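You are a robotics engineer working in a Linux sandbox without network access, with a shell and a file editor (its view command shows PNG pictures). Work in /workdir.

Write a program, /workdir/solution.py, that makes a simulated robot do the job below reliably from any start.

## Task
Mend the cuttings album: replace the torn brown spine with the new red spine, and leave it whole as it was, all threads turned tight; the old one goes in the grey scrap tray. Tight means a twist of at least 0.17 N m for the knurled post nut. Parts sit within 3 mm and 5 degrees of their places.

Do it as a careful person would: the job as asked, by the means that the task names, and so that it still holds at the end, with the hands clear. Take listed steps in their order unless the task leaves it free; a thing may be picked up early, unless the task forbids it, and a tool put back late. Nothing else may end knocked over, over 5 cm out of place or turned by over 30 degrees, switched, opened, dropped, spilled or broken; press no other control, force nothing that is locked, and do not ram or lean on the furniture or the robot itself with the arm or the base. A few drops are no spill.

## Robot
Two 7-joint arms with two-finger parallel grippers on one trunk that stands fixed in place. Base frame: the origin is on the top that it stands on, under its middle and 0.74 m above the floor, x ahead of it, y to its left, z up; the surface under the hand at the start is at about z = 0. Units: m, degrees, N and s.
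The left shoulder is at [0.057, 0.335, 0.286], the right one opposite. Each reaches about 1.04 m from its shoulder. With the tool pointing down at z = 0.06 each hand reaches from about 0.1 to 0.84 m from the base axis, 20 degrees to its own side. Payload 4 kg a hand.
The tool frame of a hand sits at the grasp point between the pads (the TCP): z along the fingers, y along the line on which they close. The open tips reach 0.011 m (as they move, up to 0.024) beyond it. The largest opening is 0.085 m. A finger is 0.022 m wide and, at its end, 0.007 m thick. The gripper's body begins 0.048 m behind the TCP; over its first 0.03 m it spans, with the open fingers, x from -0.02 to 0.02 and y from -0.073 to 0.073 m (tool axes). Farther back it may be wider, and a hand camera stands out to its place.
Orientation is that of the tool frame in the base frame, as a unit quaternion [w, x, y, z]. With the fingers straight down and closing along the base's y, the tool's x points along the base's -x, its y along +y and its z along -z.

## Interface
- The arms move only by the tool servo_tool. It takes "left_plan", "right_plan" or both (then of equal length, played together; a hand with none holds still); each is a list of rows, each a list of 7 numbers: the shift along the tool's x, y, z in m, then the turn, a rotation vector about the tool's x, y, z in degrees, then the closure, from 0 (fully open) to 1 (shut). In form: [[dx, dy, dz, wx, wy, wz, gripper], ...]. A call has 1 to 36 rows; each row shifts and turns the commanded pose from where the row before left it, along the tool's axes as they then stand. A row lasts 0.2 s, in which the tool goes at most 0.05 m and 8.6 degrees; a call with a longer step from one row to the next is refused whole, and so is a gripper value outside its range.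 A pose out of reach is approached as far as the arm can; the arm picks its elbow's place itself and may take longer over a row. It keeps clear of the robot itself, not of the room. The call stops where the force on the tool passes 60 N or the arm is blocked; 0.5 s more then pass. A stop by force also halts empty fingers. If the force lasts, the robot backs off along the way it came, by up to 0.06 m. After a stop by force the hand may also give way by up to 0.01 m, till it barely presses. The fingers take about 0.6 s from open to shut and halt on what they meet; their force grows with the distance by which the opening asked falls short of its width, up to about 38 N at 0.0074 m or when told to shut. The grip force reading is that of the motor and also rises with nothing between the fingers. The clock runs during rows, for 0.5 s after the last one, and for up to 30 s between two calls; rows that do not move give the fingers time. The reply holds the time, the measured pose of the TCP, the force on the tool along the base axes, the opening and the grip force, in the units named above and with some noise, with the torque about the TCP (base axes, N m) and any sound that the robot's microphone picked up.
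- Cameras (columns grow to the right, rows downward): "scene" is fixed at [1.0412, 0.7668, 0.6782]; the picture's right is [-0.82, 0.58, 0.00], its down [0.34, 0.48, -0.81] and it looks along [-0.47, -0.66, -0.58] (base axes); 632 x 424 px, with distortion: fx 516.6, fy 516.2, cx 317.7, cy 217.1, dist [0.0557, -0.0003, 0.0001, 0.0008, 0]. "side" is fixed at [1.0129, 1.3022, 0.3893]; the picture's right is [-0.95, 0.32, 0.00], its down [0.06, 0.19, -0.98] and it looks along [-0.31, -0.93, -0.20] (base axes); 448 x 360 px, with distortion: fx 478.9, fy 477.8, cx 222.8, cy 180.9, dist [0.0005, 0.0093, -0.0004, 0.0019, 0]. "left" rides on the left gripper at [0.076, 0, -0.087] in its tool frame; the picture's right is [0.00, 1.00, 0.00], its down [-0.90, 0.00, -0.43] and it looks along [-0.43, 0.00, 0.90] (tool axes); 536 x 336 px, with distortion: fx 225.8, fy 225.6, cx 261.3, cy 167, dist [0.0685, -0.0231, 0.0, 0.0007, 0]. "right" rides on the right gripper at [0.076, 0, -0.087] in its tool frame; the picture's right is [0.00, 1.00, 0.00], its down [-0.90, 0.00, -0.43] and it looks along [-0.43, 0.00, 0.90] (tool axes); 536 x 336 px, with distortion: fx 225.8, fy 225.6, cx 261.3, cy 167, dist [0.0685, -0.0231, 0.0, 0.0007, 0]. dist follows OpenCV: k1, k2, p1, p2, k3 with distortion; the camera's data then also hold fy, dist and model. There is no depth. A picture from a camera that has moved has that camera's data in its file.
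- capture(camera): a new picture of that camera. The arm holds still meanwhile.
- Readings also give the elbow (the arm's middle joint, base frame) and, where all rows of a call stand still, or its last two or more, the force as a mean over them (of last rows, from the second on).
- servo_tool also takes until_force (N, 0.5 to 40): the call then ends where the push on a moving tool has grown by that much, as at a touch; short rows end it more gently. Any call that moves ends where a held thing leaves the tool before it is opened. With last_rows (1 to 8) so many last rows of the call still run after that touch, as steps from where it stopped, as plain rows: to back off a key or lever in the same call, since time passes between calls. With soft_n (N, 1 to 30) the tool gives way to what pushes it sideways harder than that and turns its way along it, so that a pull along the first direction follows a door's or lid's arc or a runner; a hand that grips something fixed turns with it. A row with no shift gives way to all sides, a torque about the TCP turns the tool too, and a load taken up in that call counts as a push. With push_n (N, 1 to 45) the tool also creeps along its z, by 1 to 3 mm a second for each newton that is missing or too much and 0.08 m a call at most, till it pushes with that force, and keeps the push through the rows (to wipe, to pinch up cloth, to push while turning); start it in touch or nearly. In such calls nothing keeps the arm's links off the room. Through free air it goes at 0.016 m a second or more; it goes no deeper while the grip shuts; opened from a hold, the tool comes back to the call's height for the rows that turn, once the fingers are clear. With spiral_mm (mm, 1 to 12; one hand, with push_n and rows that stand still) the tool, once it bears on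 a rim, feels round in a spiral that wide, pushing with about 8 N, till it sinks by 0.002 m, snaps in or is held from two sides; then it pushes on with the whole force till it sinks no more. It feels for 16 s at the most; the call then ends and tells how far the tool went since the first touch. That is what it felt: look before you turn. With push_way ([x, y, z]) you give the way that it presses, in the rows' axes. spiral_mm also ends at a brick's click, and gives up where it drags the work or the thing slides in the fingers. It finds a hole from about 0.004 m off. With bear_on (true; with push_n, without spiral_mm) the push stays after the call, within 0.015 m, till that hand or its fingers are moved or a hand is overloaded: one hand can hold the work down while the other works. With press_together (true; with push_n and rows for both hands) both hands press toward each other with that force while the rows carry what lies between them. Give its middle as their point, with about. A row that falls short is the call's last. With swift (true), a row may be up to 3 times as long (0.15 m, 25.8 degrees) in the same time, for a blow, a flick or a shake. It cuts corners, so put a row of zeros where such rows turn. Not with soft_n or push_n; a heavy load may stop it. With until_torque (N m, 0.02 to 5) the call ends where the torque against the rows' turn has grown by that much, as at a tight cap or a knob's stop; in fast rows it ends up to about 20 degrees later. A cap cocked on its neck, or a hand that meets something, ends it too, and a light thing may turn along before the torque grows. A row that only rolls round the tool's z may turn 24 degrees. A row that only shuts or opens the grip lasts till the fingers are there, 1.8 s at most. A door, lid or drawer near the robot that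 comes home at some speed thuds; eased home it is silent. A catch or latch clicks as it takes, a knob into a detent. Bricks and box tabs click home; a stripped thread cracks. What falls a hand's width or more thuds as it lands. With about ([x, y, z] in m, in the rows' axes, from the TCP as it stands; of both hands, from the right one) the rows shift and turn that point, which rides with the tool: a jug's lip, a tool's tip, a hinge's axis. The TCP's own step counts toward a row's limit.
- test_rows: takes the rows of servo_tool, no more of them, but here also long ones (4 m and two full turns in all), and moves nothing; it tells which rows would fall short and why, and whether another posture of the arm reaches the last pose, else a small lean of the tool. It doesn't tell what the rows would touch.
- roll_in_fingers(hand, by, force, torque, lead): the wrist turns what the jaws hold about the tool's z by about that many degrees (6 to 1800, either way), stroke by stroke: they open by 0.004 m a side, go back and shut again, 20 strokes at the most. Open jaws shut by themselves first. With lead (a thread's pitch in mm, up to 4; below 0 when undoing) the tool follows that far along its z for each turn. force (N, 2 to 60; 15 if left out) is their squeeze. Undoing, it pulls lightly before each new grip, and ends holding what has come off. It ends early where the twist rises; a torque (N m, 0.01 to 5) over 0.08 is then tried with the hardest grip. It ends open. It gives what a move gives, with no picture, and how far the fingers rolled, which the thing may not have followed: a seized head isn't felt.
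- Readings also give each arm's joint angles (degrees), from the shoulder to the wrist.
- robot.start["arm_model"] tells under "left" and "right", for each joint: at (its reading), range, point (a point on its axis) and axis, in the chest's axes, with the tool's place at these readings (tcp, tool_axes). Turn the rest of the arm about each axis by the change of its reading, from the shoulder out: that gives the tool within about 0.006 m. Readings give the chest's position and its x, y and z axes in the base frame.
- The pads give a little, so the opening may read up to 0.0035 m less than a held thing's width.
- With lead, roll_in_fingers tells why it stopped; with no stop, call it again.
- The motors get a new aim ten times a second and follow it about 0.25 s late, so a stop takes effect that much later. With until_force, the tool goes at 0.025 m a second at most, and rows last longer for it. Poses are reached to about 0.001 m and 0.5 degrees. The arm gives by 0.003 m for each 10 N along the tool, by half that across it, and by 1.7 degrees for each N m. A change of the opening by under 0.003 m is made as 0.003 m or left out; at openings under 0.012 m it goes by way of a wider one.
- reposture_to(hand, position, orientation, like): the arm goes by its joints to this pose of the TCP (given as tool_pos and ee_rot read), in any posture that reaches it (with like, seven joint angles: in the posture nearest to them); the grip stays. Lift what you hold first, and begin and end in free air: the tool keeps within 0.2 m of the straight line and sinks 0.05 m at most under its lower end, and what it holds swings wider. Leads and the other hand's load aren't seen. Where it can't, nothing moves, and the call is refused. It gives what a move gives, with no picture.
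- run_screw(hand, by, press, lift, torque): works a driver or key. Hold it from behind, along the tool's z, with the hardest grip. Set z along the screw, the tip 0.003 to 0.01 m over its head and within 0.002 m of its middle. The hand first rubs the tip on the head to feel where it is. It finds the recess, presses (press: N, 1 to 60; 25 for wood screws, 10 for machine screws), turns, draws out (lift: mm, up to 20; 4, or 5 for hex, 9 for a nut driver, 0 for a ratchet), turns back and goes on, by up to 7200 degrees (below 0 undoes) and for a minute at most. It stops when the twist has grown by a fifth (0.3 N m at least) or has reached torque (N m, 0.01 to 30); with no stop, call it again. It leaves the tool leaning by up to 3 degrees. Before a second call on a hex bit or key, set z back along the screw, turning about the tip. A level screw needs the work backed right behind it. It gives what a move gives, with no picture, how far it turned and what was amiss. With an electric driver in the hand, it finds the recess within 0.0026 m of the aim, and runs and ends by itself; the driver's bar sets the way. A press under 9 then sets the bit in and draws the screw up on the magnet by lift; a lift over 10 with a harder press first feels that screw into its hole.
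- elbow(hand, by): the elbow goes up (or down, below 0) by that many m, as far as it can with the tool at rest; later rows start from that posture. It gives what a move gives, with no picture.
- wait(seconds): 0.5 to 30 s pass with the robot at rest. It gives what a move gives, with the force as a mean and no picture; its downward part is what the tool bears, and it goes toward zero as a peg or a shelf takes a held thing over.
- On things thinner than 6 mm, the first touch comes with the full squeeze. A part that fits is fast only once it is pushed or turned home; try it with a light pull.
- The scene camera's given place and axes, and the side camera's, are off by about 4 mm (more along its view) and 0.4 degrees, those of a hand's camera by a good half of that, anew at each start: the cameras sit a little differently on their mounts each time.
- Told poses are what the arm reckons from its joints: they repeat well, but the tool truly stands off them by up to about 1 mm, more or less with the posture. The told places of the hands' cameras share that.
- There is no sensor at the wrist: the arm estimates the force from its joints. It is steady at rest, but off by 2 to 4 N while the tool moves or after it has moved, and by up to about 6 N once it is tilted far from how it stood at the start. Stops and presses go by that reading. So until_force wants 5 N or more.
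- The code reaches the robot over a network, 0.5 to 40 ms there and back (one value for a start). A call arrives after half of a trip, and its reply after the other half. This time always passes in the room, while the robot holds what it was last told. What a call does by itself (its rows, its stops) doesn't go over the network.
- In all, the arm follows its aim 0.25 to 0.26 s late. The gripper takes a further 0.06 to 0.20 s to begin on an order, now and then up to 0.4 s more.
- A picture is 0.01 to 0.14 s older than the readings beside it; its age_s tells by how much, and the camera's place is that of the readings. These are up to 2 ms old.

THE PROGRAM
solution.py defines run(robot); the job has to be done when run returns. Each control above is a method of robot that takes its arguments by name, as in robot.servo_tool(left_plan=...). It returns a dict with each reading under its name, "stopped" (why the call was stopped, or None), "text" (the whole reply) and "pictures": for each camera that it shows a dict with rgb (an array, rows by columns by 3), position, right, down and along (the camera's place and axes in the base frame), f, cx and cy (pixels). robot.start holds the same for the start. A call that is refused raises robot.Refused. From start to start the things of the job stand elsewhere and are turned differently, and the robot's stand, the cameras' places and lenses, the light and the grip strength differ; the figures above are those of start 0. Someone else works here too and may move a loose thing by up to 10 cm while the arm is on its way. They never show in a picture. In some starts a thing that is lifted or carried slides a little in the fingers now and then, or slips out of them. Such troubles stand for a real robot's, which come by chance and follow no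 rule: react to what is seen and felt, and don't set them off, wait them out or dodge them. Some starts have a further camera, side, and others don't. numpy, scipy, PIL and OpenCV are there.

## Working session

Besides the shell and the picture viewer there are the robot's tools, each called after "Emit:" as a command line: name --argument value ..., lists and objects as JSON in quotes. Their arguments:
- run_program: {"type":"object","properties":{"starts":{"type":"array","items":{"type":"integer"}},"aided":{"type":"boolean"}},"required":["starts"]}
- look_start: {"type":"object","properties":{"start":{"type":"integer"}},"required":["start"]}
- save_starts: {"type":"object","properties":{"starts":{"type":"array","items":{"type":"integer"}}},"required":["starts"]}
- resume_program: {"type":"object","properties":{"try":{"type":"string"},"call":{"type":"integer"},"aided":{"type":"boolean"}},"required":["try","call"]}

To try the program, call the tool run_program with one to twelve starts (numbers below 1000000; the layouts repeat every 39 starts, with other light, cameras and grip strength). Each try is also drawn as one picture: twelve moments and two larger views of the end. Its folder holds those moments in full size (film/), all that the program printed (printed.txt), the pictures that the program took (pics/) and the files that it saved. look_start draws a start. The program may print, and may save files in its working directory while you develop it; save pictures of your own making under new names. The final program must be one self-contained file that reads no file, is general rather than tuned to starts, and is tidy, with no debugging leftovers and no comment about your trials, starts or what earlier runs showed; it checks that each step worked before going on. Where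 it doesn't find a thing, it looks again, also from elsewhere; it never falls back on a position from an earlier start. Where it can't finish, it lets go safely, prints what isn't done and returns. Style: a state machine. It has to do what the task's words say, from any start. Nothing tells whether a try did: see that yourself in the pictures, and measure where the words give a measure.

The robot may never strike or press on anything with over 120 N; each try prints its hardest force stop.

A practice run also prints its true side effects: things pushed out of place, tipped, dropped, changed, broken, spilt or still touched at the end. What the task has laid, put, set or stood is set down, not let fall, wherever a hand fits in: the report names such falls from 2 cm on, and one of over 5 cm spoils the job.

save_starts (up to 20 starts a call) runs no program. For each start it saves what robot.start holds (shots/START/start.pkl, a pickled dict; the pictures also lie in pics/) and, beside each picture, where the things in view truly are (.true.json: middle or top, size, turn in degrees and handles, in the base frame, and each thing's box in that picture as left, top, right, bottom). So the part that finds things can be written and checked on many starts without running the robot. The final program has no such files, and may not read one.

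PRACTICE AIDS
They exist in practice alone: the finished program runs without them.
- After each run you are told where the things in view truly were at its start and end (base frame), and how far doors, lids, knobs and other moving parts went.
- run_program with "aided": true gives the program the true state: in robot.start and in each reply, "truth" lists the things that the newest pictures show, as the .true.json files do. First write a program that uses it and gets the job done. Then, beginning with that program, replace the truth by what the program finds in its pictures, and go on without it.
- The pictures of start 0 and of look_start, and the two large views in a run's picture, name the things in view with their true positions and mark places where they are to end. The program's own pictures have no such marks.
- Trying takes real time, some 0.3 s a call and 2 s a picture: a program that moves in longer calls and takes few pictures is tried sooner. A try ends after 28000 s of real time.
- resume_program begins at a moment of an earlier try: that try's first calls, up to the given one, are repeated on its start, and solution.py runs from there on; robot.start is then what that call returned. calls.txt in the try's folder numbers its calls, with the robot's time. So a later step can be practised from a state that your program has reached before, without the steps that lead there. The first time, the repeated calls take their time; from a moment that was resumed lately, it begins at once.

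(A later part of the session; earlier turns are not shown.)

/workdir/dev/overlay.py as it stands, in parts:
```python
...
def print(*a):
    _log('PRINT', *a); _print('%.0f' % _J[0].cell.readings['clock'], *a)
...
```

```bash
cd /workdir; awk '$1>=505 && $1<=565' runs/029_start205/moves.txt | cut -d'|' -f1,2,3,4 | sed -E 's/J \[[^]]*\] el \[[^]]*\]//; s/\["left j.*//; s/\[.stopped/STOP/' | cut -c1-150; awk '$1>1037 && $1<1082' runs/029_start205/log.txt | grep -a -v 'nut hand' | cut -c1-110; python3 - <<'EOF'
import pickle,numpy as np
rec=pickle.load(open('/workdir/runs/029_start205/rec.pkl','rb'))
for k,c,t in rec:
    if k=='truth' and 500<c<575: print(c,[(x['name'][:7],np.round(np.array(x['centre'])*1e3).astype(int).tolist(),x['yaw'],x['tilt']) for x in t if any(s in x['name'] for s in('block','nut','bar'))])
EOF
```

```text
505 1037.4 servo l n1 | 426.3 49.9 60.7 y167.4 p0.4 r-0.3 | e 0.2 0.2 0.0 y0.0 p0.0 r0.0 |  F [-0.8, -0.1, -0.3] w24.8 
506 1041.5 servo l n18 | 426.5 49.8 96.9 y167.4 p0.4 r-0.3 | e 0.2 0.1 -0.2 y0.0 p0.0 r0.0 |  F [-1.1, 0.0, -2.1] w24.8 
507 1042.2 servo l n1 | 426.3 49.6 96.8 y167.4 p-0.2 r0.3 | e -0.3 0.3 -0.1 y0.0 p-0.2 r-0.3 |  F [-1.3, 0.4, -1.3] w24.8 
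509 1043.3 servo l n3 | 519.3 42.0 97.1 y167.4 p-0.1 r-0.1 | e 0.3 -0.5 0.9 y-0.0 p-0.1 r0.1 |  F [-1.5, 0.3, -1.1] w24.8 
510 1044.0 servo l n1 | 518.1 42.0 92.6 y167.4 p-0.0 r-0.1 | e -0.9 -0.2 -0.6 y-0.0 p-0.0 r0.1 |  F [-0.4, 0.7, -0.3] w24.8 
511 1044.7 servo l n1 | 518.8 41.0 91.7 y167.3 p-0.0 r-0.1 | e 0.0 0.6 0.3 y0.1 p-0.0 r0.1 |  F [0.0, 1.0, -0.4] w24.8 
512 1045.4 servo l n1 | 519.5 42.1 92.6 y167.4 p0.4 r0.3 | e 0.5 -0.6 -0.6 y-0.0 p0.4 r-0.3 |  F [-0.3, 1.1, -0.8] w24.8 
513 1046.1 servo l n1 | 518.9 41.0 92.7 y167.3 p0.1 r-0.1 | e 0.1 0.6 -0.7 y0.1 p0.1 r0.1 |  F [-0.1, 1.6, -1.7] w24.8 
514 1046.8 servo l n1 | 518.8 42.3 91.0 y167.4 p-0.3 r0.3 | e -0.2 -0.7 1.0 y-0.0 p-0.3 r-0.3 |  F [-0.4, 1.6, -0.5] w24.8 
516 1047.6 servo l n1 | 517.6 40.7 92.4 y167.3 p0.1 r-0.1 | e -0.4 1.0 -0.3 y-0.0 p0.1 r0.1 |  F [-0.8, 2.1, -0.1] w24.8 
517 1048.3 servo l n1 | 518.6 41.3 92.3 y167.4 p0.1 r-0.1 | e 0.5 0.2 -0.2 y-0.1 p0.1 r0.1 |  F [-1.0, 1.2, -0.3] w24.8 
518 1049.0 servo l n1 | 518.1 42.3 92.1 y167.4 p-0.0 r-0.1 | e -0.2 -0.7 -0.0 y-0.1 p-0.0 r0.1 |  F [-0.2, -0.5, -0.7] w24.8 
519 1049.7 servo l n1 | 518.4 42.3 92.1 y166.9 p-0.3 r0.3 | e 0.0 -0.7 -0.0 y0.3 p-0.3 r-0.3 |  F [-0.3, -0.4, -1.2] w24.8 
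520 1050.4 servo l n1 | 517.5 40.8 91.5 y167.3 p-0.0 r-0.1 | e -0.5 0.9 0.6 y-0.0 p-0.0 r0.1 |  F [-0.6, 0.0, -1.5] w24.8 
521 1051.1 servo l n1 | 519.0 41.5 92.8 y167.4 p0.1 r-0.1 | e 0.8 -0.1 -0.7 y-0.1 p0.1 r0.1 |  F [-1.2, -1.2, -1.1] w24.8 
523 1051.8 servo l n1 | 518.9 41.6 91.4 y167.3 p0.1 r-0.1 | e -0.2 0.2 0.7 y0.1 p0.1 r0.1 |  F [-1.0, -1.2, -1.2] w24.8 
524 1052.5 servo l n1 | 520.2 42.3 92.4 y167.4 p0.1 r-0.1 | e 0.9 -0.7 -0.3 y-0.0 p0.1 r0.1 |  F [-1.5, -1.1, -1.2] w24.8 
525 1053.2 servo l n1 | 518.9 41.5 92.0 y167.4 p-0.3 r0.3 | e -0.2 0.3 0.1 y-0.0 p-0.3 r-0.3 |  F [-0.5, -1.5, -1.1] w24.8 
526 1053.9 servo l n1 | 517.9 41.9 91.7 y167.3 p0.4 r0.3 | e -1.3 0.2 0.4 y0.1 p0.4 r-0.3 |  F [0.0, -0.6, -0.7] w24.8 
527 1055.5 servo l n6 | 520.5 40.9 88.3 y167.4 p0.3 r-0.3 | e 1.5 0.6 -7.2 y-0.0 p0.3 r0.3 |  F [2.2, -0.5, -1.9] w24.4 
528 1056.8 servo l n4 | 520.5 41.1 88.2 y167.4 p0.0 r0.2 | e 1.4 0.4 -7.1 y-0.0 p0.0 r-0.2 |  F [1.7, -1.0, 9.1] w24.4 
529 1058.3 servo l n5 | 517.6 42.2 88.3 y167.3 p-0.3 r0.3 | e -3.1 -0.5 9.7 y0.1 p-0.3 r-0.0 |  F [1.7, -1.3, -5.9] w24.4 
530 1060.0 servo l n6 | 519.9 41.5 97.3 y167.4 p-0.3 r0.3 | e -0.7 -0.3 0.7 y-0.0 p-0.3 r-0.0 |  F [-2.7, 1.5, -10.8] w24.4 
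531 1060.7 servo l n1 | 520.0 40.2 94.0 y167.4 p0.2 r-0.3 | e 1.2 1.4 -1.9 y-0.0 p0.2 r0.3 |  F [-0.7, -1.3, -7.7] w24.4 
532 1061.4 servo l n1 | 519.1 42.2 92.2 y167.4 p0.2 r-0.1 | e -0.2 -0.4 -0.1 y-0.0 p0.2 r0.1 |  F [-0.3, -3.4, -6.8] w24.4 
533 1062.1 servo l n1 | 519.0 42.4 92.3 y167.4 p0.0 r0.2 | e -0.3 -0.6 -0.2 y-0.0 p0.0 r-0.2 |  F [-0.1, -3.2, -6.4] w24.4 
534 1062.8 servo l n1 | 519.2 41.9 90.9 y167.4 p0.0 r0.1 | e 0.0 -0.1 1.2 y-0.0 p0.0 r-0.1 |  F [-0.8, -2.6, -6.0] w24.4 
535 1063.5 servo l n1 | 519.4 42.2 91.7 y167.4 p-0.1 r0.4 | e 0.1 -0.5 0.4 y-0.0 p-0.1 r-0.4 |  F [-0.7, -1.1, -7.8] w24.4 
537 1064.2 servo l n1 | 518.7 42.9 94.3 y167.4 p-0.2 r0.4 | e -0.8 -0.5 0.2 y-0.0 p-0.1 r-0.0 |  F [-1.8, -0.1, -10.0] w24.4 
538 1064.9 servo l n1 | 517.0 41.1 94.0 y166.2 p-0.1 r-0.2 | e 0.3 0.2 0.5 y0.2 p-0.1 r0.2 |  F [-1.9, 1.4, -11.2] w24.4 
539 1065.6 servo l n1 | 516.8 41.2 95.1 y166.2 p-0.0 r-0.1 | e 0.1 0.1 -0.6 y0.2 p-0.0 r0.1 |  F [-2.0, 0.6, -11.2] w24.4 
540 1066.3 servo l n1 | 516.8 41.3 95.3 y166.6 p0.0 r0.0 | e 0.1 0.0 -0.8 y-0.1 p0.0 r0.0 |  F [-1.4, 0.5, -10.7] w24.4 
541 1067.0 servo l n1 | 516.8 41.0 94.6 y166.6 p-0.0 r-0.1 | e 0.1 0.3 -0.1 y-0.1 p-0.0 r0.1 |  F [-1.4, -0.2, -9.8] w24.4 
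542 1067.7 servo l n1 | 516.8 40.7 94.1 y166.2 p-0.0 r-0.1 | e 0.2 0.6 0.4 y0.2 p-0.0 r0.1 |  F [-1.7, -0.7, -8.8] w24.4 
544 1068.5 servo l n1 | 512.9 40.7 94.8 y165.6 p0.4 r0.2 | e -0.1 0.2 -0.1 y-0.0 p0.4 r-0.2 |  F [-0.3, -2.2, -8.7] w24.4 
545 1069.2 servo l n1 | 513.3 40.7 94.5 y165.6 p0.1 r-0.0 | e 0.3 0.1 0.2 y-0.0 p0.1 r0.0 |  F [-1.2, -3.2, -7.8] w24.4 
546 1069.9 servo l n1 | 512.9 41.1 94.9 y165.6 p0.1 r-0.0 | e -0.1 -0.2 -0.2 y-0.0 p0.1 r0.0 |  F [-0.2, -4.2, -7.4] w24.4 
547 1070.6 servo l n1 | 513.1 41.0 94.3 y165.6 p-0.5 r0.1 | e 0.1 -0.2 0.4 y-0.0 p-0.5 r-0.1 |  F [-1.0, -3.6, -6.5] w24.4 
548 1071.3 servo l n1 | 512.8 41.1 94.5 y165.6 p0.1 r0.1 | e -0.2 -0.2 0.2 y-0.0 p0.1 r-0.1 |  F [-1.2, -2.3, -7.5] w24.4 
550 1072.0 servo l n1 | 508.8 40.8 95.2 y164.8 p-0.2 r0.1 | e -0.0 0.4 -0.6 y-0.1 p-0.2 r-0.1 |  F [0.0, -3.8, -9.2] w24.4 
551 1072.7 servo l n1 | 508.8 41.8 94.4 y164.9 p0.1 r-0.2 | e -0.3 -0.6 0.2 y-0.2 p0.1 r0.2 |  F [-0.7, -4.2, -9.1] w24.4 
552 1073.4 servo l n1 | 509.0 41.8 94.3 y164.4 p-0.0 r-0.2 | e -0.1 -0.6 0.3 y0.4 p-0.0 r0.2 |  F [-1.7, -1.6, -9.7] w24.4 
553 1074.1 servo l n1 | 508.7 41.2 93.9 y164.9 p0.3 r-0.2 | e -0.2 0.0 0.7 y-0.2 p0.3 r0.2 |  F [-0.3, 0.0, -10.3] w24.4 
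554 1074.8 servo l n1 | 509.3 40.2 95.9 y164.9 p-0.1 r0.5 | e 0.6 0.8 -1.3 y-0.2 p-0.1 r-0.5 |  F [-0.3, -0.4, -10.7] w24.4 
556 1075.6 servo l n1 | 504.5 38.6 96.0 y163.4 p-0.1 r0.0 | e 0.6 1.1 -0.1 y0.4 p-0.1 r-0.0 |  F [0.3, -3.9, -9.7] w24.4 
557 1076.3 servo l n1 | 503.4 40.8 95.0 y163.8 p-0.3 r-0.2 | e -1.1 -0.8 -0.3 y0.0 p-0.3 r0.2 |  F [-0.7, -3.9, -8.4] w24.4 
558 1077.0 servo l n1 | 504.5 40.9 93.5 y164.1 p0.1 r-0.1 | e -0.1 -1.2 1.2 y-0.3 p0.1 r0.1 |  F [-2.4, -1.7, -8.1] w24.4 
559 1077.7 servo l n1 | 504.0 40.3 94.2 y163.6 p-0.0 r-0.1 | e -0.4 -0.4 0.5 y0.3 p-0.0 r0.1 |  F [-1.9, 1.0, -10.4] w24.4 
560 1078.4 servo l n1 | 504.6 37.9 96.3 y163.9 p0.2 r0.3 | e 0.8 1.7 -1.6 y-0.1 p0.2 r-0.3 |  F [-1.6, 0.1, -9.2] w24.4 
561 1079.1 servo l n1 | 504.6 38.9 95.4 y163.8 p0.0 r0.2 | e 0.6 0.7 -0.7 y0.0 p0.0 r-0.2 |  F [-0.3, -2.6, -8.1] w24.4 
563 1080.2 servo l n3 | 504.1 40.6 98.6 y163.9 p-0.2 r0.3 | e -1.0 -1.5 2.3 y-0.1 p-0.2 r-0.0 |  F [-0.3, 0.0, -10.5] w24.4 
564 1081.1 servo l n1 | 504.5 40.1 105.8 y163.8 p0.2 r-0.0 | e 0.5 0.4 -4.9 y0.1 p0.4 r0.3 |  F [0.4, -0.1, 0.6] w16.8 
565 1082.0 servo l n1 | 504.5 40.1 106.0 y163.8 p0.3 r-0.0 | e 0.0 -0.0 -0.2 y0.0 p0.1 r0.0 |  F [0.4, 0.0, 0.8] w28.8 
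1037.4 #505   SLIDE post nut 4.0
1042.2 #508   held post nut True -1.1 -0.2 -16.0 y-90.0 p0.0 r0.0 w24.8
1046.8 #515   held post nut True -1.3 -0.0 -16.1 y-90.0 p0.0 r0.0 w24.8
1046.8 #515    fit237 album loose 1.00 d -0.3 0.3 -0.3 y-0.1 p0.0 r0.0
1051.1 #522   held post nut True -1.2 -0.1 -16.1 y-90.0 p0.0 r0.0 w24.8
1051.1 #522    fit241 album loose 1.00 d 0.4 -0.7 0.1 y0.1 p0.0 r0.0
1055.5 #527    servo l  stopped in row 5 (left hand): the force on the tool changed by as much z88.3 w24.4 F [
1056.8 #528   lowered False -0.4 -1.5 3.1 y0.0 p0.2 r-0.0
1063.5 #536   held post nut True -0.5 -0.3 -18.5 y-90.0 p0.0 r0.0 w24.4
1063.5 #536    fit246 album loose 0.95 d -0.8 1.8 0.2 y-0.9 p0.0 r0.0
1067.7 #543   held post nut True -0.7 -0.3 -18.7 y-90.0 p0.0 r0.0 w24.4
1067.7 #543    fit251 album loose 0.89 d -1.3 2.3 -0.1 y-0.8 p0.0 r0.0
1071.3 #549   held post nut True -0.5 -0.1 -18.6 y-90.0 p0.0 r0.0 w24.4
1071.3 #549    fit256 album loose 0.90 d -0.9 3.0 0.0 y-0.9 p0.0 r0.0
1074.8 #555   held post nut True -0.8 -0.6 -18.7 y-90.0 p0.0 r0.0 w24.4
1074.8 #555    fit261 album loose 0.89 d -2.2 2.7 0.0 y-0.9 p0.0 r0.0
1079.1 #562   held post nut True -1.0 -0.5 -18.9 y-90.0 p0.0 r0.0 w24.4
1079.1 #562    fit266 album loose 0.91 d -2.3 2.2 -0.0 y-1.1 p0.0 r0.0
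1079.1 #562 PRINT Trouble while turning the post nuts tight: the post nut cannot be lined up with the album.
1079.1 #562 RECOVER
1081.1 #564    servo l  stopped in row 1 (left hand): the held thing left the tool; the comman z105.8 w16.8 F 
1081.1 #564   release post nut lost
508 [('green a', [472, 129, 30], 77.0, 0), ('brass c', [536, 115, 50], 78.0, 0), ('knurled', [425, 50, 73], 75.0, 1), ('knurled', [553, 188, 59], -75.0, 0)]
515 [('green a', [472, 129, 30], 77.0, 0), ('brass c', [536, 115, 50], 78.0, 0), ('knurled', [517, 42, 67], 75.0, 1), ('knurled', [553, 188, 59], -75.0, 0)]
522 [('green a', [472, 129, 30], 77.0, 0), ('brass c', [536, 115, 50], 78.0, 0), ('knurled', [517, 42, 69], 75.0, 0), ('knurled', [553, 188, 59], -75.0, 0)]
536 [('green a', [471, 130, 32], 76.0, 1), ('brass c', [536, 115, 52], 77.0, 1), ('knurled', [518, 42, 67], 64.0, 1), ('knurled', [553, 188, 60], -76.0, 1)]
543 [('green a', [470, 129, 33], 76.0, 1), ('brass c', [534, 114, 53], 76.0, 1), ('knurled', [515, 41, 69], 63.0, 1), ('knurled', [553, 186, 60], -76.0, 1)]
549 [('green a', [467, 130, 33], 75.0, 1), ('brass c', [531, 114, 53], 75.0, 1), ('knurled', [511, 41, 69], 62.0, 1), ('knurled', [551, 186, 60], -77.0, 1)]
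555 [('green a', [465, 129, 34], 74.0, 2), ('brass c', [529, 112, 54], 74.0, 2), ('knurled', [508, 40, 70], 61.0, 2), ('knurled', [549, 184, 60], -78.0, 2)]
562 [('green a', [462, 129, 33], 73.0, 2), ('brass c', [526, 111, 53], 73.0, 2), ('knurled', [503, 39, 70], 60.0, 2), ('knurled', [548, 182, 60], -79.0, 2)]
570 [('green a', [462, 133, 30], 73.0, 0), ('brass c', [526, 114, 50], 74.0, 0), ('knurled', [504, 42, 64], 60.0, 0), ('knurled', [547, 185, 59], -79.0, 0)]
```

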